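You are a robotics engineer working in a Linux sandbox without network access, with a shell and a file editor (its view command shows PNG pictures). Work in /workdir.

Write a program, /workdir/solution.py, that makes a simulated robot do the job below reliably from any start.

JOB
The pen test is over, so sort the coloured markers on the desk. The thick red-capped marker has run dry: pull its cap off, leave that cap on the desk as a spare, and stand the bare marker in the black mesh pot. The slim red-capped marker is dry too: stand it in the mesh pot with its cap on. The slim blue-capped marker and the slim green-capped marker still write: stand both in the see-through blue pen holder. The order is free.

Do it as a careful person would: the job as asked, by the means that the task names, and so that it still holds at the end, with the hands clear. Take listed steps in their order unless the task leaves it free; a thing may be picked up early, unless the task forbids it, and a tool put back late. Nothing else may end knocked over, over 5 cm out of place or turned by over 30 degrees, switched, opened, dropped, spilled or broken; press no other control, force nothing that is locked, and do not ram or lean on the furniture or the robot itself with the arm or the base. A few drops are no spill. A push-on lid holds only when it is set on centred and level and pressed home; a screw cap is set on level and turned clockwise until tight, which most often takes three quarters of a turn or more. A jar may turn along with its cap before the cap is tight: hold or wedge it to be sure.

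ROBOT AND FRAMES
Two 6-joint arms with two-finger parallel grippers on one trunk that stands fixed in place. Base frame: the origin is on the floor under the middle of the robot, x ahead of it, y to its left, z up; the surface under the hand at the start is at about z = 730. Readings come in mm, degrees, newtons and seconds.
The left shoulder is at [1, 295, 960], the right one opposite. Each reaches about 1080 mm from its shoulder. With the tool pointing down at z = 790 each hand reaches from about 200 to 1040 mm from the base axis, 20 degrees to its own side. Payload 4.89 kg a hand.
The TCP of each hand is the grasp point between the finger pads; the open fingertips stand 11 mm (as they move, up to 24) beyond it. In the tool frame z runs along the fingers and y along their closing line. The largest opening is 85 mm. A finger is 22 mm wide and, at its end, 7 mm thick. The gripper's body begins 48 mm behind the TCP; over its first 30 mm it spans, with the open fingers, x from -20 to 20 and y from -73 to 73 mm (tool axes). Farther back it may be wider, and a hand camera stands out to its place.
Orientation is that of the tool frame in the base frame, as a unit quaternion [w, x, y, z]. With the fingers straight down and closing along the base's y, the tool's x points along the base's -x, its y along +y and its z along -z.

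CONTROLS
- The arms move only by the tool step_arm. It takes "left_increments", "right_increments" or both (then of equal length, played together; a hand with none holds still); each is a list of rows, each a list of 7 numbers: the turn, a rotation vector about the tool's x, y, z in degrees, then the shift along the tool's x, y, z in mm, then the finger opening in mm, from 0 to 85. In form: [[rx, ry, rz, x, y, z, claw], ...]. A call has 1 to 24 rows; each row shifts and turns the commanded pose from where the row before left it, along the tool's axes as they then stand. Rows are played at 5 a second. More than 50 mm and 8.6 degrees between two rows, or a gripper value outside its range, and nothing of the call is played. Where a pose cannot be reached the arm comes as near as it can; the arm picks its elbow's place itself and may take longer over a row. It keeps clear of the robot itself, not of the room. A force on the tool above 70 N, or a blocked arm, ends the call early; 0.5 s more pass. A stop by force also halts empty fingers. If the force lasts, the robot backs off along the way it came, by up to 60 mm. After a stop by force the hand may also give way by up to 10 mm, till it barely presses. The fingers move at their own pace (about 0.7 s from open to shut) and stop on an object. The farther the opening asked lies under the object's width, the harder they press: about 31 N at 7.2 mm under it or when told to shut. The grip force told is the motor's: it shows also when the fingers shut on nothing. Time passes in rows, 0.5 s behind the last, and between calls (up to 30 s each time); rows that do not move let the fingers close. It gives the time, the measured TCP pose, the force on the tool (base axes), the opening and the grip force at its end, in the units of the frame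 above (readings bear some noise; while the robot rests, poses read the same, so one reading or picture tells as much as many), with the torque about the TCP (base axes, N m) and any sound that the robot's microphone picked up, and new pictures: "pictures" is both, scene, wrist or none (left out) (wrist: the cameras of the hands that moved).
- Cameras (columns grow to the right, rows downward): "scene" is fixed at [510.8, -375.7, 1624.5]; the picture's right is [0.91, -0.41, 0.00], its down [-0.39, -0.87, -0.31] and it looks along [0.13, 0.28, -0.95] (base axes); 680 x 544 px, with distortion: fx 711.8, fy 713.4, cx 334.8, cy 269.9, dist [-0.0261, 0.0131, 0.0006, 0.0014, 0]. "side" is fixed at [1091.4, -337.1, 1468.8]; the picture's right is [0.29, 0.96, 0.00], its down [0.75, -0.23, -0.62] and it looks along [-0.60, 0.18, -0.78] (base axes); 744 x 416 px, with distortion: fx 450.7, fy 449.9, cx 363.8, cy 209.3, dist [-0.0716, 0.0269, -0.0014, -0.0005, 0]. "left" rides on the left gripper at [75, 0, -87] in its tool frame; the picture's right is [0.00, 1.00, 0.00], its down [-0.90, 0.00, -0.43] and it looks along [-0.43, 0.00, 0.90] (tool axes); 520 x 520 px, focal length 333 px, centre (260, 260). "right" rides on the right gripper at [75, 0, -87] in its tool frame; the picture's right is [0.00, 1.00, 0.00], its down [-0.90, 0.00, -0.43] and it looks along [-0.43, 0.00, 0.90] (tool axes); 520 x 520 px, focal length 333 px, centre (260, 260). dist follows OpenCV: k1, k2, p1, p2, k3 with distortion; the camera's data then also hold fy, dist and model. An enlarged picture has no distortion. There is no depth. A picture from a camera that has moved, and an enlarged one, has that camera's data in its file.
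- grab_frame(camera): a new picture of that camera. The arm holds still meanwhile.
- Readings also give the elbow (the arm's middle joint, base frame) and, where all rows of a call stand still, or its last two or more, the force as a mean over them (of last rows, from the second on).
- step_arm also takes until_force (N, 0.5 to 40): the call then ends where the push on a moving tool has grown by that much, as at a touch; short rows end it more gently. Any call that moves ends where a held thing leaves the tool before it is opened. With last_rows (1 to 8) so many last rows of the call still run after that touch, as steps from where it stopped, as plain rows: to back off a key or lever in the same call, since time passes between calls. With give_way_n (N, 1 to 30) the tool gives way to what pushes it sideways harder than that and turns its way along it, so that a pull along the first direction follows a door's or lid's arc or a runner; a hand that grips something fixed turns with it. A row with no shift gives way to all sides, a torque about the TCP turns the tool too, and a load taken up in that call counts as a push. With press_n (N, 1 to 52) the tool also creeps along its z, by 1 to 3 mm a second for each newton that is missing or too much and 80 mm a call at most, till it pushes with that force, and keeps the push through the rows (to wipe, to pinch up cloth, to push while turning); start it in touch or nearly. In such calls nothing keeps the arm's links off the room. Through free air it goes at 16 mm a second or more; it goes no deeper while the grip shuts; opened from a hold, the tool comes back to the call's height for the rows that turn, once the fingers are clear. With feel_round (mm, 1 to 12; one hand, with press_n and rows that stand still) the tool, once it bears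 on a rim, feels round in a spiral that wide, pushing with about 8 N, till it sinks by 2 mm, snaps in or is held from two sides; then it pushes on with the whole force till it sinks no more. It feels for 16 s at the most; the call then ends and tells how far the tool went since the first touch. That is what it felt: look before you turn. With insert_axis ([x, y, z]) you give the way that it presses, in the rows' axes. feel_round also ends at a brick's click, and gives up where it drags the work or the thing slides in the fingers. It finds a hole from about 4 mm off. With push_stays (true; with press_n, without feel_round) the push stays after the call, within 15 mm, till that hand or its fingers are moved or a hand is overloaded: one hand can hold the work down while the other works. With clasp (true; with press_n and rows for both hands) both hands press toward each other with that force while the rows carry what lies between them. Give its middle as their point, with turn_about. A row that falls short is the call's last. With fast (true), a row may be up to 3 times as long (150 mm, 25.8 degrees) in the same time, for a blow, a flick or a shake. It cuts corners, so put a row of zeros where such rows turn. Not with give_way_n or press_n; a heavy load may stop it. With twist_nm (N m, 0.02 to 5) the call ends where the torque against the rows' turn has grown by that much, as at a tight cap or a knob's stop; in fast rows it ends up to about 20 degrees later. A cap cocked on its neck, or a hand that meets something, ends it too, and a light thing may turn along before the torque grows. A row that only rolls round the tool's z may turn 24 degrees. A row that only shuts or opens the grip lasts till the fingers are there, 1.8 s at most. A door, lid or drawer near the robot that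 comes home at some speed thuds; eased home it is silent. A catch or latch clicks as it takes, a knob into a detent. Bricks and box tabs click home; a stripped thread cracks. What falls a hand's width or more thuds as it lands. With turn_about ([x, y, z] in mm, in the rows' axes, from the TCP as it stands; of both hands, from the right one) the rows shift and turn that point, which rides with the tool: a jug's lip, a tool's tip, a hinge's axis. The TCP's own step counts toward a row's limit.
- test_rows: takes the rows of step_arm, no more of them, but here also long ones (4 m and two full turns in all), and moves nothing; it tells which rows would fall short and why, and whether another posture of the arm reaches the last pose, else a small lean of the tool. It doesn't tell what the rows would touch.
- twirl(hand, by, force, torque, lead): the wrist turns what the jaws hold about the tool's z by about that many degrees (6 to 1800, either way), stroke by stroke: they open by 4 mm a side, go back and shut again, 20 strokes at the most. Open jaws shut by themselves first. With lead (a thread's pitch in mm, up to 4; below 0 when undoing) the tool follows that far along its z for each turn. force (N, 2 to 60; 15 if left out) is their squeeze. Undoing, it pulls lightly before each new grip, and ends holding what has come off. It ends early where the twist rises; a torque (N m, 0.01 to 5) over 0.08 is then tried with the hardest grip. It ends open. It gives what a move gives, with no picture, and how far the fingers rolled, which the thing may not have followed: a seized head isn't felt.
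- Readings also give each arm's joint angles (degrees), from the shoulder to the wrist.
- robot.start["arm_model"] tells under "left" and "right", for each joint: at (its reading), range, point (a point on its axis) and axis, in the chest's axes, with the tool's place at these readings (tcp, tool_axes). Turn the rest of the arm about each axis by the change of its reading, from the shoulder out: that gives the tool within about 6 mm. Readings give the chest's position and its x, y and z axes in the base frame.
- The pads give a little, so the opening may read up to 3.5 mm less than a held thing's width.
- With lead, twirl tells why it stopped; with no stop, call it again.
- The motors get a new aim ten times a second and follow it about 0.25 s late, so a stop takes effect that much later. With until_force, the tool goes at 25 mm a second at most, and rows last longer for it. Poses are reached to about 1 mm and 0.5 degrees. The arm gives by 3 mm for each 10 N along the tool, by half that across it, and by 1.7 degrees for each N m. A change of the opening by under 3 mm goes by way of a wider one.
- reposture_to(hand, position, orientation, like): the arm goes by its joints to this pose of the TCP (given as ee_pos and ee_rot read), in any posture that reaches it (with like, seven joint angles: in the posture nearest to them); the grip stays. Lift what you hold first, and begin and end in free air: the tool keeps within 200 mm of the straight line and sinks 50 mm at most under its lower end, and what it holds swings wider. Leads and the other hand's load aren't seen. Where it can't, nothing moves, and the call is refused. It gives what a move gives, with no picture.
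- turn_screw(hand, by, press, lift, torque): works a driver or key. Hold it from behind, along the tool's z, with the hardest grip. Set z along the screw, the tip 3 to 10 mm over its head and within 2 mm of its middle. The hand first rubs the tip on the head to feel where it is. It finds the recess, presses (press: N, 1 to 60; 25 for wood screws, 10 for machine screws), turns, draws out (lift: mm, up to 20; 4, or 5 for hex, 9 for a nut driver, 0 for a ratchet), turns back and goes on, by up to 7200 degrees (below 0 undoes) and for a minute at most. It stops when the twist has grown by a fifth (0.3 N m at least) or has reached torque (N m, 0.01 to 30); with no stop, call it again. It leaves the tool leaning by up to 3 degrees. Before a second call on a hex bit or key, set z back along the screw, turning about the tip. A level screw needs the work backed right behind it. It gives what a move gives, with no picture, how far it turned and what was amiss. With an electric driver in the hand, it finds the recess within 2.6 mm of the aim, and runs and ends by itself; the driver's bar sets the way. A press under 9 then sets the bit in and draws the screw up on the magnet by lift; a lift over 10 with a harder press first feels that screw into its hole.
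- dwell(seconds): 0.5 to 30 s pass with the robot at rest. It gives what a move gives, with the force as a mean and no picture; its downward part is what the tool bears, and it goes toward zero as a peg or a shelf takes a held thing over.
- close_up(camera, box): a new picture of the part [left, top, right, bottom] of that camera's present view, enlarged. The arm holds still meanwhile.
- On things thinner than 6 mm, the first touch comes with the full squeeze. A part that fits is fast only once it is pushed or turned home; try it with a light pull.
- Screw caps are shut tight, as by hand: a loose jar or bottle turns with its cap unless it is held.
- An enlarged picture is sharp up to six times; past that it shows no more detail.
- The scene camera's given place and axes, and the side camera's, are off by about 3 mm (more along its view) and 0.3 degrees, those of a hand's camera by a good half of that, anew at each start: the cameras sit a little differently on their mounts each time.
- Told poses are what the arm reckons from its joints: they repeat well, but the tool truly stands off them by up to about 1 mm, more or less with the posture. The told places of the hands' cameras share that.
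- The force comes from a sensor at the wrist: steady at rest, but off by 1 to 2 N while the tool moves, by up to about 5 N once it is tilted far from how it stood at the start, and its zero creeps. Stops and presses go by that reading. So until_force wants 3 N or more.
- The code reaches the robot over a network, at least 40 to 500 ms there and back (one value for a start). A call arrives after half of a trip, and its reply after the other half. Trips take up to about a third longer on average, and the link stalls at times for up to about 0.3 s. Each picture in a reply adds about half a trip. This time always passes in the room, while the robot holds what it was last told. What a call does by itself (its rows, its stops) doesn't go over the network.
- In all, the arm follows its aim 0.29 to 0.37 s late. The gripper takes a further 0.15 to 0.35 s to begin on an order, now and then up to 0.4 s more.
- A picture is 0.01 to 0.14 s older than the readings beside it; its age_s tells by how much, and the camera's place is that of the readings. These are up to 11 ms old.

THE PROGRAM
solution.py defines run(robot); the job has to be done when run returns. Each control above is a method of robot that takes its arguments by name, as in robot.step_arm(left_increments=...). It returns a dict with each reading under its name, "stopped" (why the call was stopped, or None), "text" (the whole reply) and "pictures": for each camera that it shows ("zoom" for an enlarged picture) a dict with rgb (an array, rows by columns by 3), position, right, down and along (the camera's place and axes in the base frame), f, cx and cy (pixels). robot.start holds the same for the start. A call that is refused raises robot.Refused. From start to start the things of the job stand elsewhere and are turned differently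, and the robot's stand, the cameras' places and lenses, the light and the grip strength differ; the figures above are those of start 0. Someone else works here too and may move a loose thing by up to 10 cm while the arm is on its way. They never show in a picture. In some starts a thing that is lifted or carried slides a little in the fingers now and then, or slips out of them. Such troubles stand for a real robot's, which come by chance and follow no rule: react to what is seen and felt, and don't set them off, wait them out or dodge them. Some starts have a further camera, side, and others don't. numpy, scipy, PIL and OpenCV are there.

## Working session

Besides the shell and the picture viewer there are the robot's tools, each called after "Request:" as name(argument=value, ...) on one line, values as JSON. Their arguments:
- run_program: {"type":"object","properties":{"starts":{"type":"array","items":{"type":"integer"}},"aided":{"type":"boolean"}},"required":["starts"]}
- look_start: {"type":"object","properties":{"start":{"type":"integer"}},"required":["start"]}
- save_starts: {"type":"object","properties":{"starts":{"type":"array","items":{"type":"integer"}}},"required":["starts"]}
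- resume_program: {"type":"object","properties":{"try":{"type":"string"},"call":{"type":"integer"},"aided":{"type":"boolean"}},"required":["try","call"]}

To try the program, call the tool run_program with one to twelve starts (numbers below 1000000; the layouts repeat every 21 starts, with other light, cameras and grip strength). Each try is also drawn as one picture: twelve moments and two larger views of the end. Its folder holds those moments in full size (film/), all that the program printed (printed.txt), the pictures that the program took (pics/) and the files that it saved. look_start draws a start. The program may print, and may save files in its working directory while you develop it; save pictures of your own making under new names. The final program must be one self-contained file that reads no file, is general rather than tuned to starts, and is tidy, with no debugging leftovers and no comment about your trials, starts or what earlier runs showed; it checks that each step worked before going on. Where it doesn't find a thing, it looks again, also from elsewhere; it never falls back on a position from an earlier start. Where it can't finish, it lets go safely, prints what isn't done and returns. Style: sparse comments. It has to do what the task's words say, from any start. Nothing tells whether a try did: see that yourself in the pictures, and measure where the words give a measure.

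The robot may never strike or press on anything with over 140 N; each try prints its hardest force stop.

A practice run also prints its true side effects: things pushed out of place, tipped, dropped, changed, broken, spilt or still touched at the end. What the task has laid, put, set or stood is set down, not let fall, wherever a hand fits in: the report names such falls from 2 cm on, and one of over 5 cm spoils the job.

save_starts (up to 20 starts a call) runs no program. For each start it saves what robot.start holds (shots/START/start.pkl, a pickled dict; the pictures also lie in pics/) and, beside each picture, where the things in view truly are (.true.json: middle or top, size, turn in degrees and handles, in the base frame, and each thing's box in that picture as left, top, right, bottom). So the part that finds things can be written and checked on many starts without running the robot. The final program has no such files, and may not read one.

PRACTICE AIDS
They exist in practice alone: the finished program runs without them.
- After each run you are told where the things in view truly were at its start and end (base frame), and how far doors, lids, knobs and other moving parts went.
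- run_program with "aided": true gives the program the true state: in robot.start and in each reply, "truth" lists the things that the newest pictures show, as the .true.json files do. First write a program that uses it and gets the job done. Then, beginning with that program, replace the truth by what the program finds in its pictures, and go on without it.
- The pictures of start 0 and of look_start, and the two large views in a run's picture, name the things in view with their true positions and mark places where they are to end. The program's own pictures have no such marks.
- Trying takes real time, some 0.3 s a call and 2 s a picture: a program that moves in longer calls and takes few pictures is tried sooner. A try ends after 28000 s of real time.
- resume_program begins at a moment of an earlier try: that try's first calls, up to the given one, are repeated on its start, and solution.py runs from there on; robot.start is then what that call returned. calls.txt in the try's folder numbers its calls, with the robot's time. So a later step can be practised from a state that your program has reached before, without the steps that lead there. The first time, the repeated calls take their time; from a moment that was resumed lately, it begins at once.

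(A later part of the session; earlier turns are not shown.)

```bash
cd /workdir && cat src/b_see.py src/c_world.py
```

```text
class View:
    """One picture with its colours scaled so that the desk always looks the same."""

    WOOD = np.array([100, 82, 34], np.float32)

    def __init__(self, picture, on_hand, robot_balls, gain=None):
        self.picture, self.on_hand = picture, on_hand
        self.origin = np.asarray(picture["position"], float)
        self.axes = np.column_stack([picture[k] for k in ("right", "down", "along")])
        raw = picture["rgb"].astype(np.float32)
        hue, saturation, value = cv2.split(cv2.cvtColor(raw / 255, cv2.COLOR_RGB2HSV))
        wood = (hue > 25) & (hue < 62) & (saturation > 0.45) & (value > 0.16)
        if wood.mean() > 0.04:
            gain = self.WOOD / np.median(raw[wood], 0)
        self.gain = np.ones(3, np.float32) if gain is None else gain
        self.glare = ramp(raw.min(2), 205, 235)
        self.rgb = cv2.GaussianBlur(raw * self.gain, (0, 0), 0.6)
        self.rgb[self.outline(robot_balls)] = np.nan
        self.r, self.g, self.b = cv2.split(self.rgb)

    def pixels(self, points):
        p = self.picture
        local = ((points - self.origin) @ self.axes).astype(np.float32)
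        depth = np.maximum(local[..., 2], 1)
        x, y = np.clip(local[..., 0] / depth, -9, 9), np.clip(local[..., 1] / depth, -9, 9)
        if p.get("dist") is not None:
            k1, k2, p1, p2, k3 = map(float, p["dist"])
            rr = np.minimum(x * x + y * y, 1.5)
            scale = 1 + rr * (k1 + rr * (k2 + rr * k3))
            x, y = (x * scale + 2 * p1 * x * y + p2 * (rr + 2 * x * x),
                    y * scale + 2 * p2 * x * y + p1 * (rr + 2 * y * y))
        return p["f"] * x + p["cx"] - 0.5, p.get("fy", p["f"]) * y + p["cy"] - 0.5

    def outline(self, balls):
        """Mask of the pixels that these balls cover."""
        mask = np.zeros(self.glare.shape, np.uint8)
        balls = balls[(balls[:, :3] - self.origin) @ self.axes[:, 2] > balls[:, 3] + 5]
        sight = unit(balls[:, :3] - self.origin)
        rims = balls[:, None, :3] + balls[:, None, 3:] * (
            ring(1, 12) @ np.swapaxes(frame(sight, self.axes[:, 0]), 1, 2))
        for polygon in np.stack(self.pixels(rims), -1):
            cv2.fillConvexPoly(mask, np.round(polygon).astype(np.int32), 1)
        return mask > 0

    def sample(self, image, points):
        """Values of the image where the points appear; NaN where they cannot be seen."""
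        count = points.size // 3
        maps = [np.resize(m.astype(np.float32), (count // 1024 + 1, 1024))
                for m in self.pixels(points)]
        values = cv2.remap(image, *maps, cv2.INTER_LINEAR, borderValue=(np.nan,) * 4)
        return values.reshape(-1, *image.shape[2:])[:count].reshape(
            points.shape[:-1] + image.shape[2:])

    def error(self, point):
        """Roughly how far off a place measured in this view may be."""
        sight = point - self.origin
        slant = norm(sight) / max(abs(sight[2]), 1)
        return slant * (1 + 0.004 * norm(sight) if self.on_hand else 2.5 + 0.005 * norm(sight))

    @cached_property
    def red(self):
        return ramp((self.r - np.maximum(self.g, 1.3 * self.b)) / (self.r + 8), 0.3, 0.56)

    @cached_property
    def green(self):
        return ramp((self.g - np.maximum(self.r, self.b)) / (self.g + 8), 0.05, 0.3)

    @cached_property
    def blue(self):
        return ramp((self.b - np.maximum(self.r, 1.15 * self.g)) / (self.b + 8), 0.08, 0.33)

    @cached_property
    def teal(self):
        cool = ramp((np.minimum(self.g, self.b) - self.r) / (self.g + 8), -0.02, 0.14)
        return cool * (1 - self.blue) * (1 - self.green)

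    @cached_property
    def white(self):
        neutral = ramp(self.b / (self.r + 8), 0.48, 0.8) * ramp(self.r / (self.b + 8), 0.55, 0.7)
        return neutral * ramp(self.rgb.min(2), 40, 80) * (1 - self.glare)

    @cached_property
    def dark(self):
        neutral = ramp((self.b + 6) / (self.r + 6), 0.55, 0.75) * (1 - self.blue)
        return neutral * ramp((self.r + 6) / (self.g + 6), 0.68, 0.8) * ramp(self.r, 130, 90)

    @cached_property
    def wood(self):
        r, g, b = cv2.split(cv2.blur(self.rgb, (3, 3)))
        total = r + g + b + 10
        return (ramp((g - b) / total, 0.13, 0.16) * ramp(abs((r - g) / total - 0.08), 0.06, 0.04)
                * ramp(total, 55, 75))


def seen_mean(values):
    """Mean of what is seen along the last axis, lowered where little is seen."""
    seen = np.isfinite(values)
    return np.where(seen, values, 0).sum(-1) / np.maximum(seen.sum(-1), 0.6 * values.shape[-1])


AREA_X, AREA_Y, CELL = np.arange(280, 1180, 3.0), np.arange(-720, 480, 3.0), 3.0
AREA = at_height(grid(AREA_X, AREA_Y), 0).reshape(len(AREA_X), len(AREA_Y), 3)


def seeds(view, image, height, size, level, limit):
    """Places at this height where the image is high over a patch of this size."""
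    flat = view.sample(image, AREA + height * UP)
    seen = np.isfinite(flat).astype(np.float32)
    box = (int(size / CELL) | 1,) * 2
    patch = cv2.blur(np.nan_to_num(flat), box) / np.maximum(cv2.blur(seen, box), 0.6)
    places = AREA[patch > level][:, :2]
    return places[::len(places) // limit + 1]


def strip(view, butt, axis, radius, spots):
    """Points on and beside the side of a rod that faces the camera; spots are (along, across)."""
    across = unit(np.cross(axis, butt - view.origin))
    bulge = np.sqrt(np.maximum(radius ** 2 - spots[:, 1] ** 2, 0))
    return butt[:, None] + np.column_stack([spots, bulge]) @ np.stack(
        [axis, across, np.cross(axis, across)], 1)


def rod_score(view, name, butt, axis, margin=1.3):
    """How well the picture shows this kind of rod at these poses: about 0.9 at best."""
    kind = KINDS[name]
    colour = getattr(view, kind.colour)
    inner, outer = kind.radius - margin, kind.radius + margin

    def mean(image, *parts):
        spots = np.concatenate([grid(*part) for part in parts])
        return seen_mean(view.sample(image, strip(view, butt, axis, kind.radius, spots)))

    if name == "bare":
        barrel = np.linspace(3, 92, 10)
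        body = mean(view.white, (barrel, [-inner, inner]), ([margin], [-4, 0, 4]),
                    ([99, 104, 110], [-3, 3]))
        around = mean(view.white, (barrel, [-outer, outer]), ([-margin], [-4, 0, 4]),
                      ([101, 107, 113], [-9, 9]), ([134, 138], [0]))
        nib = mean(colour, ([122, 124, 126], [0])) - mean(colour, ([123, 127], [-6, 6]), ([135], [0]))
        return (body - around) * (0.55 + 0.45 * ramp(nib, 0, 0.6))
    cap = np.linspace(kind.tip + 4, kind.length - 16, 4)
    ends = [kind.tip + margin, kind.length - 2 * margin]
    inside = mean(colour, (cap, [-inner, inner]), (ends, [-3, 3]))
    outside = mean(colour, (cap, [-outer, outer]), ([kind.tip - margin, kind.length + margin], [-3, 3]))
    if name == "cap":
        return inside - outside
    barrel = np.linspace(4, kind.tip - 3, 8)
    either = np.maximum(view.white, colour)
    body = mean(either, (barrel, [-inner, inner]), ([margin], [-3, 3]))
    around = mean(either, (barrel, [-outer, outer]), ([-margin], [-3, 3]))
    plain = mean(view.white, ([3, kind.tip - 3, kind.tip - 8], [-3, 3]))
    return np.maximum(inside - outside, 0) * (0.2 + 0.25 * plain + 0.55 * (body - around))


def pivot_of(name):
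    """The middle of the coloured part, measured from the butt."""
    return (KINDS[name].tip + KINDS[name].length) / 2


def place_of(thing):
    return thing.centre if isinstance(thing, Cup) else thing.butt + pivot_of(thing.name) * thing.axis


def lying_pose(name, params):
    axis = heading(params[:, 2])
    return at_height(params, DESK + KINDS[name].radius) - pivot_of(name) * axis, axis


def fit_lying(view, name, starts):
    """Refines guesses (x, y, bearing) of a lying rod; gives (score, rod), best first."""
    for margin, steps, rounds in ((2.5, (2.5, 2.5, 3), 5), (1.3, (1, 1, 1), 6)):
        starts, scores = climb(lambda p: rod_score(view, name, *lying_pose(name, p), margin),
                               starts, steps, rounds)
    return [(score, Rod(name, butt, axis, view.error(butt + pivot_of(name) * axis)))
            for score, butt, axis in zip(scores, *lying_pose(name, starts))]


def find_lying(view, name):
    kind = KINDS[name]
    size, level, step = (3, 0.05, 4.0) if name == "bare" else (9, 0.55, 8.0)
    places = seeds(view, getattr(view, kind.colour), DESK + kind.radius, size, level, 900)
    if not len(places):
        return []
    turns = np.arange(0, 360, step)
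    tries = np.column_stack([np.repeat(places, len(turns), 0), np.tile(turns, len(places))])
    starts = peaks(tries, rod_score(view, name, *lying_pose(name, tries), 2.8), 4, 25)
    return fit_lying(view, name, np.concatenate([starts, starts + (0, 0, 180)]))


def find_held(view, load, position, axes):
    """Where a rod sits in the fingers now, in the tool frame, with its score."""
    along = dot(fingertip(13) * UP - load.butt, load.axis) + 6
    hold, across = load.butt + along * load.axis, np.cross([0, 1, 0], load.axis)

    def pose(params):
        cos, sin = cos_sin(params[:, 0])
        axis = cos * load.axis + sin * across
        return hold + params[:, 2:] * (0, 1, 0) - (along + params[:, 1:2]) * axis, axis

    def score(params, margin):
        butt, axis = pose(params)
        value = rod_score(view, load.name, position + butt @ axes.T, axis @ axes.T, margin)
        return value - abs(params) @ (0.002, 0.002, 0.004)

    tries = grid(np.arange(-36, 37, 2), np.arange(-24, 25, 2), [-2, 0, 2])
    starts = peaks(tries, score(tries, 2.0), 4, 5)
    best, scores = climb(lambda p: score(p, 1.3), starts, (1, 1, 0.8), 5)
    butt, axis = pose(best[:1] * (1, 1, 0))
    return scores[0], Rod(load.name, butt[0], axis[0])


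def find_standing(views, name, cup):
    """The likeliest pose of a marker that stands in its container, with its score."""
    kind = KINDS[name]
    coloured = np.linspace(122, 127, 3) if name == "bare" else np.linspace(108, 132, 5)
    plain = np.linspace(70, 114, 6) if name == "bare" else np.linspace(55, 89, 4)
    images = []
    for view in views:
        reach = 0.5 * view.error(cup.centre) * view.picture["f"] / norm(cup.centre - view.origin)
        kernel = np.ones((2 * int(reach) + 1,) * 2, np.uint8)
        colour = getattr(view, kind.colour)
        pale = view.white if name == "bare" else np.maximum(view.white, colour)
        images.append([cv2.dilate(np.nan_to_num(im), kernel) + 0 * im for im in (colour, pale)])

    def pose(params):
        butt = at_height(cup.centre[:2] + params[:, :2], FLOOR)
        return butt, unit(cup.centre + at_height(params[:, 2:], 0) - butt)

    def score(params):
        butt, axis = pose(params)
        tops, bodies = [], []
        for view, (colour, pale) in zip(views, images):
            for found, image, spots in ((tops, colour, coloured), (bodies, pale, plain)):
                across = [0] if name == "bare" and image is colour else [-3, 3]
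                found.append(view.sample(image, strip(view, butt, axis, 0, grid(spots, across))))
        top, body = seen_mean(np.hstack(tops)), seen_mean(np.hstack(bodies))
        if kind.home == "holder":
            value = top - 0.004 * norm(params[:, :2] - params[:, 2:])
        else:
            value = 0.35 * top + 0.65 * body if name == "bare" else top * (0.7 + 0.3 * body)
        outside = np.maximum(norm(params[:, :2]), norm(params[:, 2:])) - 33
        return value - 0.05 * np.maximum(outside, 0)

    tries = grid(*[np.arange(-30, 31, step) for step in (15, 15, 5, 5)])
    starts = tries[np.argsort(-score(tries))[:5]]
    best, scores = climb(score, starts, (5, 5, 2, 2), 4)
    butt, axis = pose(best[:1])
    return scores[0], Rod(name, butt[0], axis[0])


def pot_score(view, params):
    """The dark rim against its surroundings, above a dark floor."""
    centre = at_height(params, RIM["pot"] - 1.5)[:, None]
    inner, rim, outer = (view.sample(view.r, centre + ring(POT_RADIUS + d, 36)) for d in (-4, 0, 4))
    edge = (0.75 * np.clip((outer - rim) / (outer + 10), -0.2, 0.5)
            + 0.25 * np.clip((inner - rim) / (inner + 10), -0.2, 0.5))
    floor = np.concatenate([ring(14, 5), ring(30, 10)]) + (FLOOR - RIM["pot"]) * UP
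    return 2 * seen_mean(edge) * ramp(seen_mean(view.sample(view.dark, centre + floor)), 0.2, 0.7)


def holder_score(view, params, width=2.4):
    """The pale top edges of the four dividers, above a teal body."""
    centre = at_height(params, RIM["holder"] - 0.5)[:, None]
    along = heading(params[:, 2:] + (0, 90, 180, 270))[:, :, None]
    across = width * np.cross(UP, along)
    edges = centre[:, None] + np.arange(6, 40, 5.0)[:, None] * along
    pale = view.b + view.g - view.r
    left, top, right = (view.sample(pale, edges + side * across) for side in (-1, 0, 1))
    ridge = (top - 0.75 * np.maximum(left, right) - 0.25 * np.minimum(left, right)) / (top + 40)
    ridge = np.clip(4 * ridge, -0.3, 1).reshape(len(params), -1)
    body = np.concatenate([ring(18, 6) - 100 * UP, ring(8, 3) - 60 * UP, ring(4, 3) - 20 * UP])
    return seen_mean(ridge) * ramp(seen_mean(view.sample(view.teal, centre + body)), 0.15, 0.6)


def fit_cup(view, name, starts):
    """Refines guesses (x, y, turn) of a container; gives (score, cup), best first."""
    score, steps = (pot_score, (1.5, 1.5, 0)) if name == "pot" else (holder_score, (1.2, 1.2, 2.5))
    best, scores = climb(lambda p: score(view, p), starts, steps, 7)
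    return [(value, Cup(centre, turn % 90, view.error(centre)))
            for value, centre, turn in zip(scores, at_height(best, RIM[name]), best[:, 2])]


def find_cup(view, name, near=None):
    """Searches the whole view, or only round the place where the container was."""
    if near is not None:
        places = near.centre[:2] + grid(*[np.arange(-12, 13, 2)] * 2)
    elif name == "pot":
        places = seeds(view, view.dark, FLOOR, 50, 0.45, 20000)
    else:
        places = seeds(view, view.teal, DESK + 60, 20, 0.55, 20000)
        hubs = at_height(places, 0)[:, None] + np.outer([FLOOR, 815, 836], UP)
        places = places[np.argsort(-seen_mean(view.sample(view.teal, hubs)))[:700]]
    if not len(places):
        return []
    turns = [0.0] if name == "pot" else np.arange(0, 90, 6.0)
    tries = np.column_stack([np.repeat(places, len(turns), 0), np.tile(turns, len(places))])
    rough = pot_score(view, tries) if name == "pot" else holder_score(view, tries, 3.5)
    return fit_cup(view, name, peaks(tries, rough, 6, 5))


def same_place(a, b):
    aligned = isinstance(a, Cup) or abs(dot(a.axis, b.axis)) > 0.9
    return aligned and norm(place_of(a) - place_of(b)) < 8 + a.error + b.error


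def support(thing, finds):
    """The summed scores of the views that show something at this place."""
    return sum(max([s for s, other in found if same_place(thing, other)], default=0)
               for found in finds)


def agreed(finds, least):
    """The sharpest sighting at the place that the views support best, or None."""
    sure = [thing for found in finds for score, thing in found if score > least]
    if not sure:
        return None
    best = max(sure, key=lambda thing: support(thing, finds))
    there = [(s, thing) for found in finds for s, thing in found if same_place(best, thing)]
    top = max(s for s, _ in there)
    return min((thing for s, thing in there if s > 0.75 * top), key=lambda thing: thing.error)


def from_rod(points, rod):
    """Distance of points from a rod's surface."""
    kind = KINDS[rod.name]
    along = np.clip((points - rod.butt) @ rod.axis, 3, kind.length - 3)
    return norm(points - rod.butt - along[..., None] * rod.axis) - kind.radius


class World:
    """What is known of the desk: the job's things, the other clutter and the wall."""

    LEVELS = (3, 20, 36, 52, 68, 84)

    def __init__(self):
        self.lying, self.standing, self.cups = {}, {}, {}
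        self.doubted = []
        self.wall = -np.inf
        self.edge = None
        self.to_clutter = np.full((len(self.LEVELS), *AREA.shape[:2]), 999.0)
        self.to_unknown = np.zeros(AREA.shape[:2])

    @staticmethod
    def cell(points):
        return (np.clip((points[..., 0] - AREA_X[0]) / CELL + 0.5, 0, len(AREA_X) - 1).astype(int),
                np.clip((points[..., 1] - AREA_Y[0]) / CELL + 0.5, 0, len(AREA_Y) - 1).astype(int))

    def outline_desk(self, views):
        wood = sum(view.sample(view.wood, AREA + DESK * UP) > 0.5 for view in views if view.on_hand)
        labels, count = ndimage.label(ndimage.binary_opening(wood > 0, iterations=3))
        if count:
            points = AREA[labels == 1 + np.bincount(labels.ravel())[1:].argmax()][:, :2]
            if self.edge is not None:
                points = np.concatenate([points, self.edge[:, 0]])
            self.edge = cv2.convexHull(points.astype(np.float32))
            self.wall = self.edge[:, 0, 1].min() - 3

    def on_desk(self, thing):
        place = tuple(map(float, place_of(thing)[:2]))
        inset = 25 if isinstance(thing, Cup) else -15
        return self.edge is None or cv2.pointPolygonTest(self.edge, place, True) > inset

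    def locate_cup(self, views, name):
        finds = [[f for f in find_cup(view, name) if self.on_desk(f[1])] for view in views]
        return agreed(finds, 0.3)

    def plausible(self, rod):
        """Whether a rod could lie here: on the desk, and not inside anything known."""
        line = rod_balls(rod)[:, :3]
        clear = all(norm((line - cup.centre)[:, :2]).min() > 32 for cup in self.cups.values())
        apart = all(np.mean(from_rod(line, other) < 0) < 0.4 for other in self.lying.values())
        return clear and apart and self.on_desk(rod)

    def locate_rods(self, views, names):
        finds = {name: [find_lying(view, name) for view in views] for name in names}
        self.lying = {}
        for name in names:
            rival = finds.get({"red": "thick", "thick": "red"}.get(name))
            doubts = [rod for rod in self.doubted if rod.name == name]
            fair = [[(score * 0.75 ** sum(same_place(rod, d) for d in doubts), rod)
                     for score, rod in found if score > 0.15 and self.plausible(rod)
                     and not (rival and support(rod, rival) > support(rod, finds[name]))]
                    for found in finds[name]]
            rod = agreed(fair, 0.45 if name == "bare" else 0.36)
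            if rod:
                self.lying[name] = rod

    def known_balls(self):
        walls = [chain(at_height(cup.centre + spot, DESK + 10), cup.centre + spot - 10 * UP, 22, 5)
                 for cup in self.cups.values() for spot in [0 * UP, *ring(26, 8)]]
        rods = [rod_balls(rod) for rod in (*self.lying.values(), *self.standing.values())]
        return np.concatenate(walls + rods + [np.zeros((0, 4))])

    def map_clutter(self, views):
        """Carves away all space through which some view sees bare desk."""
        points = AREA + (DESK + np.array(self.LEVELS))[:, None, None, None] * UP
        bare, blocked = np.zeros((2, *points.shape[:-1]), int)
        for view in views:
            error = 3.0 if view.on_hand else 8.0
            hidden = view.outline(self.known_balls() + (0, 0, 0, error + 2))
            hidden |= np.isnan(view.wood) | (view.glare > 0.5)
            wood = cv2.medianBlur(((view.wood > 0.5) | hidden).astype(np.uint8), 3)
            reach = int(round(error * view.picture["f"] / (view.origin[2] - DESK) * 0.8))
            wood = cv2.erode(wood, np.ones((2 * reach + 1,) * 2, np.uint8)).astype(np.float32)
            wood[hidden] = np.nan
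            values = view.sample(wood, points)
            bare += values > 0.5
            blocked += values <= 0.5
        taken = np.logical_and.accumulate((bare == 0) & (blocked >= 2))
        taken = ndimage.binary_opening(taken, np.ones((1, 2, 2)))
        taken[:, 0, 0] = True
        self.to_clutter = CELL * np.stack([ndimage.distance_transform_edt(~t) for t in taken])
        seen_bare = ndimage.binary_closing(bare[0] > 0)
        self.to_unknown = CELL * ndimage.distance_transform_edt(seen_bare)

    def room(self, points, skip=None):
        """Distance of points from the wall, the containers and the job's markers."""
        distance = points[..., 1] - self.wall
        for name, cup in self.cups.items():
            out = np.hypot(points[..., 0] - cup.centre[0], points[..., 1] - cup.centre[1])
            side = abs(out - POT_RADIUS) - 1.5 if name == "pot" else out - HOLDER_RADIUS
            if name != skip:
                distance = np.minimum(distance, np.hypot(
                    np.maximum(side, 0), np.maximum(points[..., 2] - RIM[name], 0)))
        low = points[..., 2] < DESK + 230
        for rod in (*self.lying.values(), *self.standing.values()):
            if rod.name != skip:
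                distance[low] = np.minimum(distance[low], from_rod(points[low], rod))
        return distance

    def clutter(self, points):
        """Distance of points from the other things, as far as the views bound them."""
        tops = DESK + np.array(self.LEVELS[1:] + (self.LEVELS[-1] + 10,))
        beside = np.moveaxis(self.to_clutter[(slice(None), *self.cell(points))], 0, -1)
        return np.hypot(beside, np.maximum(points[..., 2:] - tops, 0)).min(-1)
```

```bash
cd /workdir && cat src/d_hands.py src/e_plan.py
```

```text
class Hands:
    """Moves the two arms and takes pictures."""

    def __init__(self, robot):
        self.robot, self.reading = robot, robot.start
        self.links = {hand: Linkage(robot.start, hand) for hand in ("right", "left")}
        self.opening = dict.fromkeys(self.links, 85.0)
        self.load = dict.fromkeys(self.links)
        self.fixed_cameras = [c for c in robot.start["pictures"] if c not in self.links]
        self.gains = {}

    def pose(self, hand):
        w, x, y, z = self.reading[hand + "_ee_rot"]
        return np.array(self.reading[hand + "_ee_pos"], float), Rotation.from_quat([x, y, z, w]).as_matrix()

    def gap(self, hand):
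        return float(np.clip(self.reading[hand + "_finger_gap"], 0, 85))

    def joints(self, hand):
        return np.delete(self.reading[hand + "_joint angles"], 2)

    def balls(self, hand):
        links = self.links[hand].forward(self.joints(hand))[2]
        return np.concatenate([placed(gripper_balls(self.gap(hand)), *self.pose(hand)), links])

    def holds(self, hand):
        load = self.load[hand]
        return load is not None and self.gap(hand) > 2 * KINDS[load.name].radius - 7

    def look(self, camera):
        picture = self.robot.grab_frame(camera=camera)["pictures"][camera]
        balls = np.concatenate([self.balls(hand) for hand in self.links])
        view = View(picture, camera in self.links, balls, self.gains.get(camera))
        self.gains[camera] = view.gain
        return view

    def play(self, paths, touch=None):
        """Plays a list of poses for each given hand. True where it ended at a touch."""
        rows = {}
        for hand, path in paths.items():
            poses = [self.pose(hand), *path]
            rows[hand + "_increments"] = [
                np.r_[turn_between(a, b), (q - p) @ a, self.opening[hand]].tolist()
                for (p, a), (q, b) in zip(poses, poses[1:])]
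        guard = {"until_force": touch} if touch else {}
        for first in range(0, len(path), 24):
            part = {key: value[first:first + 24] for key, value in rows.items()}
            self.reading = self.robot.step_arm(**part, **guard, pictures="none")
            stopped = self.reading["stopped"]
            for hand, load in self.load.items():
                if load and not self.holds(hand):
                    self.load[hand] = None
                    raise Trouble(f"the {KINDS[load.name].title} left the fingers")
            if stopped and touch:
                return True
            if stopped:
                raise Trouble(stopped)
        for hand, path in paths.items():
            position, axes = self.pose(hand)
            if norm(position - path[-1][0]) > 8 or norm(turn_between(axes, path[-1][1])) > 3:
                raise Trouble(f"the {hand} hand fell short")
        return False

    def line(self, hand, position, axes=None, step=35.0, touch=None):
        start = self.pose(hand)
        path = straight(start, (position, start[1] if axes is None else axes), step)
        return self.play({hand: path}, touch)

    def shift(self, hand, by, **options):
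        return self.line(hand, self.pose(hand)[0] + by, **options)

    def fingers(self, hand, opening):
        self.opening[hand] = float(opening)
        if opening > 0:
            self.load[hand] = None
        self.play({hand: [self.pose(hand)]})


def straight(start, goal, step):
    """Poses along a straight line, without the start."""
    turn = turn_between(start[1], goal[1])
    count = int(max(norm(goal[0] - start[0]) / step, norm(turn) / 7)) + 1
    return [(start[0] + f * (goal[0] - start[0]),
             start[1] @ Rotation.from_rotvec(f * turn, degrees=True).as_matrix())
            for f in np.arange(1, count + 1) / count]


def by_joints(link, start, goal, step):
    """Poses along an even turn of all joints, without the start; None if out of reach."""
    a, b = link.joints(*start), link.joints(*goal)
    if not np.isfinite(a + b).all():
        return None
    shares = np.linspace(0, 1, 60)
    position, axes, _ = link.forward(a + shares[:, None] * (b - a))
    effort = np.maximum(norm(np.diff(position, axis=0)), 5.5 * norm(turn_between(axes[:-1], axes[1:])))
    done = np.r_[0, np.cumsum(effort + 1e-6)] / step
    shares = np.interp(np.linspace(0, done[-1], int(done[-1]) + 2)[1:], done, shares)
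    return list(zip(*link.forward(a + shares[:, None] * (b - a))[:2]))


# A grip: where along the rod, the angle between the fingers and the way to the butt, whether
# the camera is on the butt's side (1) or not (-1), the roll about the rod, the opening.
Grip = namedtuple("Grip", "hand along slant side roll opening")
Plan = namedtuple("Plan", "value action arguments")
OTHER = {"left": "right", "right": "left"}
HOVER, PULL, RELEASE = 130.0, 48.0, 11.0


def grips_for(name, alongs, slants, sides=(1,), rolls=(0,)):
    width = 2 * KINDS[name].radius
    return [Grip(hand, *row) for hand in OTHER
            for row in grid(alongs, slants, sides, rolls, (width + 16, width + 9))]


def grip_pose(rod, grip):
    """The tool pose for a grip on a lying rod, with the fingertips just off the desk."""
    (cos, sin), (roll_cos, roll_sin) = cos_sin(grip.slant), cos_sin(grip.roll)
    up = roll_cos * UP + roll_sin * np.cross(rod.axis, UP)
    axes = frame(-cos * rod.axis - sin * up, grip.side * (cos * up - sin * rod.axis))
    corner = 11 * abs(axes[2, 0]) + (grip.opening / 2 + 7) * abs(axes[2, 1])
    tip = rod.butt + grip.along * rod.axis + (corner + 0.8 - KINDS[rod.name].radius) / roll_cos * up
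    return tip - fingertip(grip.opening) * axes[:, 2], axes


def in_tool(rod, position, axes):
    return Rod(rod.name, (rod.butt - position) @ axes, rod.axis @ axes)


def in_base(rod, position, axes):
    return Rod(rod.name, position + axes @ rod.butt, axes @ rod.axis)


def worth(room, clutter, slack):
    """How good poses are with these margins: 0 at best, minus infinity where one is impossible."""
    value = (np.minimum(room, 10) - 10 + 0.5 * (np.clip(clutter, -24, 8) - 8)
             + 0.25 * (np.minimum(slack, 12) - 12))
    return np.where(room > 0.5, value, -np.inf)


class Planner:
    """Chooses grips, poses and paths that keep clear of everything known."""

    def __init__(self, hands, world):
        self.hands, self.world = hands, world
        self.stand_values = {}

    def margins(self, hand, position, axes, opening, load=None, skip=None, other=None):
        """For tool poses: room to known things, room to clutter, and joint slack."""
        link, world = self.hands.links[hand], self.world
        joints = link.joints(position, axes)
        slack = link.slack(joints)
        room, clutter = np.full((2, len(slack)), -99.0)
        if other is None:
            other = self.hands.balls(OTHER[hand])
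        tool = gripper_balls(opening)
        if load:
            tool = np.concatenate([tool, rod_balls(load)])
        reachable = np.flatnonzero(slack > 0)
        for part in np.array_split(reachable, len(reachable) // 100 + 1) if len(reachable) else ():
            balls = np.concatenate([placed(tool, position[part], axes[part]),
                                    link.forward(joints[part])[2]], 1)
            points, radii = balls[..., :3], balls[..., 3]
            height = points[..., 2] - DESK + 20 * (np.arange(radii.shape[1]) < FINGER_BALLS)
            room[part] = (np.minimum(world.room(points, skip), height) - radii).min(1)
            clutter[part] = (world.clutter(points) - radii).min(1)
            low, high = points.min((0, 1)) - 170, points.max((0, 1)) + 170
            near = other[((other[:, :3] > low) & (other[:, :3] < high)).all(1)]
            if len(near):
                room[part] = np.minimum(room[part], gap_between(balls, near) - 8)
        return room, clutter, slack

    def grip_worth(self, rod, grips, other=None):
        """The worth of each grip, with the straight way down to it."""
        values = np.zeros(len(grips))
        heights = np.outer([0, 45, 90, HOVER], UP)
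        for hand, opening in {(grip.hand, grip.opening) for grip in grips}:
            chosen = [k for k, g in enumerate(grips) if (g.hand, g.opening) == (hand, opening)]
            position, axes = map(np.array, zip(*(grip_pose(rod, grips[k]) for k in chosen)))
            margins = self.margins(hand, (position[:, None] + heights).reshape(-1, 3),
                                   np.repeat(axes, len(heights), 0), opening, None, rod.name, other)
            narrow = opening < 2 * KINDS[rod.name].radius + 12
            values[chosen] = worth(*(m.reshape(len(chosen), -1).min(1) for m in margins)) - 2 * narrow
        return values

    def stand_pose(self, hand, load):
        """The best tool pose for standing the held marker in its container, with its worth."""
        kind, world = KINDS[load.name], self.world
        cup = world.cups[kind.home]
        if kind.home == "pot":
            spots, leans = np.concatenate([[0 * UP], ring(11, 6), ring(21, 10)]), (0, 8, 16)
        else:
            spots, leans = COMPARTMENT * heading(cup.turn + np.arange(45, 360, 90)), (0,)
        tries = grid(np.arange(0, 360, 15), leans, np.arange(len(spots)), (0, 4, 8, 12))
        way, (cos, sin), drop = heading(tries[:, 0]), cos_sin(tries[:, 1]), tries[:, 3]
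        axis = cos * UP + sin * way
        butt = at_height(cup.centre + spots[tries[:, 2].astype(int)], FLOOR) + drop[:, None] * UP
        axes = frame(axis, way) @ frame(load.axis, UP).T
        position = butt - axes @ load.butt
        link, rise = self.hands.links[hand], (RIM[kind.home] + 18 - butt[:, 2:]) * UP
        slack = np.minimum(*(link.slack(link.joints(position + k * rise, axes)) for k in (0, 1)))

        line = rod_balls(Rod(load.name, butt, axis))[..., :3]
        skip = "holder" if kind.home == "holder" else None
        space = np.min([world.room(line + k * rise[:, None], skip).min(1) for k in (0, 0.35, 0.7)], 0)
        space -= kind.radius
        values = 0.5 * (np.minimum(space, 16) - 16) - 0.3 * drop - 0.04 * tries[:, 1]
        if kind.home == "holder":
            values += 0.03 * (norm((butt - link.base)[:, :2]) - norm((cup.centre - link.base)[:2]) - 25)
        chosen = np.flatnonzero((slack > 0) & (space > -6))
        if not len(chosen):
            return -np.inf, None
        opening = 2 * kind.radius + RELEASE
        chosen = chosen[np.argsort(-values[chosen])[:900]]
        room, clutter, _ = self.margins(hand, position[chosen], axes[chosen], opening)
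        values = values[chosen] + worth(1.4 * room, clutter, slack[chosen])
        for k in np.argsort(-values)[:30]:
            best = chosen[k]
            above = position[best] + np.outer([0.15, 0.3, 0.6, 1], rise[best])
            if self.margins(hand, above, axes[[best] * 4], opening)[0].min() > 0.5:
                return values[k], (position[best], axes[best])
        return -np.inf, None

    def direct(self, rod):
        """A grip from which the marker can be stood in its container."""
        if rod.name == "bare":
            grips = grips_for(rod.name, (80, 83), (45, 52))
        else:
            alongs = (106, 112) if KINDS[rod.name].home == "pot" else (112, 116)
            grips = grips_for(rod.name, alongs, (45, 53, 60, 68))
        values = self.grip_worth(rod, grips)
        best = Plan(-np.inf, None, ())
        for k in np.argsort(-values):
            grip, value = grips[k], values[k] - 0.03 * abs(grips[k].slant - 58)
            if value <= best.value:
                continue
            key = (rod.name, *grip[:3])
            if key not in self.stand_values:
                load = in_tool(rod, *grip_pose(rod, grip))
                self.stand_values[key] = self.stand_pose(grip.hand, load)[0]
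            value += 0.5 * self.stand_values[key]
            if value > best.value:
                best = Plan(value, "stand", (rod.name, grip))
        return best

    def uncapping(self, rod):
        """One grip on the barrel, one on the cap, and room to pull the cap off."""
        pulled = rod._replace(butt=rod.butt + PULL * rod.axis)
        cap = rod_balls(Rod("cap", pulled.butt + KINDS["thick"].tip * rod.axis, rod.axis))[:, :3]
        spot = worth(self.world.room(cap, rod.name).min() - 9, self.world.clutter(cap).min() - 9, 99)
        nobody = np.zeros((0, 4))
        barrels = grips_for(rod.name, (25, 40), (118, 132), (1, -1))
        caps = grips_for(rod.name, (111,), (48, 60), (1, -1))
        firsts = self.grip_worth(rod, barrels, nobody)
        seconds = np.minimum(*(self.grip_worth(r, caps, nobody) for r in (rod, pulled)))
        seconds -= [1.5 * (grip.side < 0) + 0.03 * (60 - grip.slant) for grip in caps]
        pairs = sorted(((a + b + spot, first, second) for a, first in zip(firsts, barrels)
                        for b, second in zip(seconds, caps) if first.hand != second.hand), reverse=True)
        for value, first, second in pairs[:40]:
            if not np.isfinite(value):
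                break
            link, pose = self.hands.links[first.hand], grip_pose(rod, first)
            other = np.concatenate([placed(gripper_balls(first.opening), *pose),
                                    link.forward(link.joints(*pose))[2]]) + (0, 0, 0, 5)
            if all(np.isfinite(self.grip_worth(r, [second], other)[0]) for r in (rod, pulled)):
                return Plan(value, "uncap", (first, second))
        return Plan(-np.inf, None, ())

    def next_step(self, rod):
        return self.uncapping(rod) if rod.name == "thick" else self.direct(rod)

    def free_spots(self, rod):
        """Places to lay a rod on bare desk, the handiest first."""
        kind = KINDS[rod.name]
        tries = grid(np.arange(400, 950, 30), np.arange(-500, 350, 30),
                     bearing(rod.axis) + np.arange(-180, 180, 30))
        axis, middle = heading(tries[:, 2]), at_height(tries, DESK + kind.radius)
        butt = middle - kind.length / 2 * axis
        length = kind.length + PULL * (rod.name == "thick")
        line = chain(butt, butt + length * axis, 0, 9)[..., :3]
        free = np.minimum(self.world.to_unknown[World.cell(line)], self.world.room(line, rod.name)).min(1)
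        cost = (0.012 * norm(middle - rod.butt - kind.length / 2 * rod.axis)
                + 0.012 * abs(tries[:, 2] - bearing(rod.axis)) - 0.12 * np.minimum(free, 65))
        return [Rod(rod.name, butt[k], axis[k]) for k in np.argsort(cost) if free[k] > 20]

    def shifting(self, rod):
        """Any grip on a hemmed-in marker, and a spot where its next step works."""
        last = 80 if rod.name == "bare" else 120
        grips = grips_for(rod.name, np.arange(20, last + 1, 10), np.arange(45, 136, 15), (1, -1), (0, -9, 9))
        values = self.grip_worth(rod, grips) - [
            0.025 * abs(g.along - 68) + 0.03 * abs(g.slant - 90) + 0.6 * abs(g.roll) for g in grips]
        order = [k for k in np.argsort(-values) if np.isfinite(values[k])]
        order = [k for hand in OTHER for k in [k for k in order if grips[k].hand == hand][:6]]
        plans = [Plan(-np.inf, None, ())]
        for spot in self.free_spots(rod)[:400] if order else ():
            there = self.grip_worth(spot, [grips[k] for k in order])
            best = np.argmax(values[order] + there)
            if np.isfinite(there[best]):
                after = self.next_step(spot).value
                value = values[order[best]] + there[best] + after
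                plans.append(Plan(value, "shift", (grips[order[best]], spot)))
                good = [plan for plan in plans if plan.value > values[order[0]] - 9]
                if len(good) >= 5:
                    break
        return max(plans, key=lambda plan: plan.value)

    def lay_pose(self, hand, load):
        """A tool pose that lays the load on a free spot near the hand."""
        held = in_base(load, *self.hands.pose(hand))
        spots = self.free_spots(held)[:600]
        if not spots:
            raise Trouble("no free spot on the desk")
        butt, axis = (np.array([getattr(spot, key) for spot in spots]) for key in ("butt", "axis"))
        axes = frame(axis, -UP) @ frame(load.axis, UP).T
        position = butt - axes @ load.butt
        values = worth(*self.margins(hand, position, axes, 30)) - np.linspace(0, 6, len(spots))
        if not np.isfinite(values.max()):
            raise Trouble("no free spot in reach")
        return position[values.argmax()], axes[values.argmax()]

    def look_pose(self, hand, target, distance, near=None):
        """A tool pose whose camera looks down on the target, past the fingers and their load."""
        link, load = self.hands.links[hand], self.hands.load[hand]
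        tries = grid(np.arange(0, 360, 15), (0, 10, 20, 30, 40), (-0.33, 0.33) if load else (0,))
        way, (cos, sin) = heading(tries[:, 0]), cos_sin(tries[:, 1])
        axes = frame(sin * way - cos * UP, -way)
        ray = (axes @ unit(np.array([-0.16, 0, 1.03]) + tries[:, 2:] * (0, 1, 0))[..., None])[..., 0]
        position = target - distance * ray - axes @ CAMERA
        room, clutter, slack = self.margins(hand, position, axes, self.hands.opening[hand], load)
        values = worth(room - 12, clutter - 8, slack) - 0.15 * np.degrees(np.arccos(-ray[:, 2]))
        if near is None:
            values -= 0.03 * abs((tries[:, 0] + 180) % 360 - 180)
        else:
            values -= 0.03 * norm(turn_between(axes, near[1]))
        best = values.argmax()
        return (position[best], axes[best]) if np.isfinite(values[best]) else None

    def route(self, hand, goal, opening, skip=None):
        """A clear path to the goal: direct if it can be, else by way of higher poses."""
        link, start, load = self.hands.links[hand], self.hands.pose(hand), self.hands.load[hand]

        def path(levels, step):
            a, b = ((p + max(DESK + level - p[2], 0) * UP, axes)
                    for (p, axes), level in zip((start, goal), levels))
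            middle = by_joints(link, a, b, step)
            if middle:
                return ((straight(start, a, step) if a[0][2] > start[0][2] else []) + middle
                        + (straight(b, goal, step) if b[0][2] > goal[0][2] else []))

        best = (-np.inf, None)
        for levels in ((0, 0), (110, 110), (180, 0), (180, 180), (260, 0), (260, 260), (350, 0),
                       (350, 350), (450, 0), (450, 450)):
            poses = path(levels, 12.0)
            if poses:
                position, axes = map(np.array, zip(start, *poses))
                room, clutter, _ = self.margins(hand, position, axes, opening, load, skip)
                away = np.minimum(norm((position - start[0])[:, :2]), norm((position - goal[0])[:, :2]))
                spare = min((m - np.minimum(min(m[0], m[-1]) - 2 + 0.2 * away, 15)).min()
                            for m in (room, clutter + 5))
                if spare >= 0:
                    return path(levels, 42.0)
                if room.min() > min(room[0], room[-1], 3) - 1 and spare > best[0]:
                    best = (spare, levels)
        if best[1] is None:
            raise Trouble(f"no clear way for the {hand} hand")
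        return path(best[1], 42.0)
```

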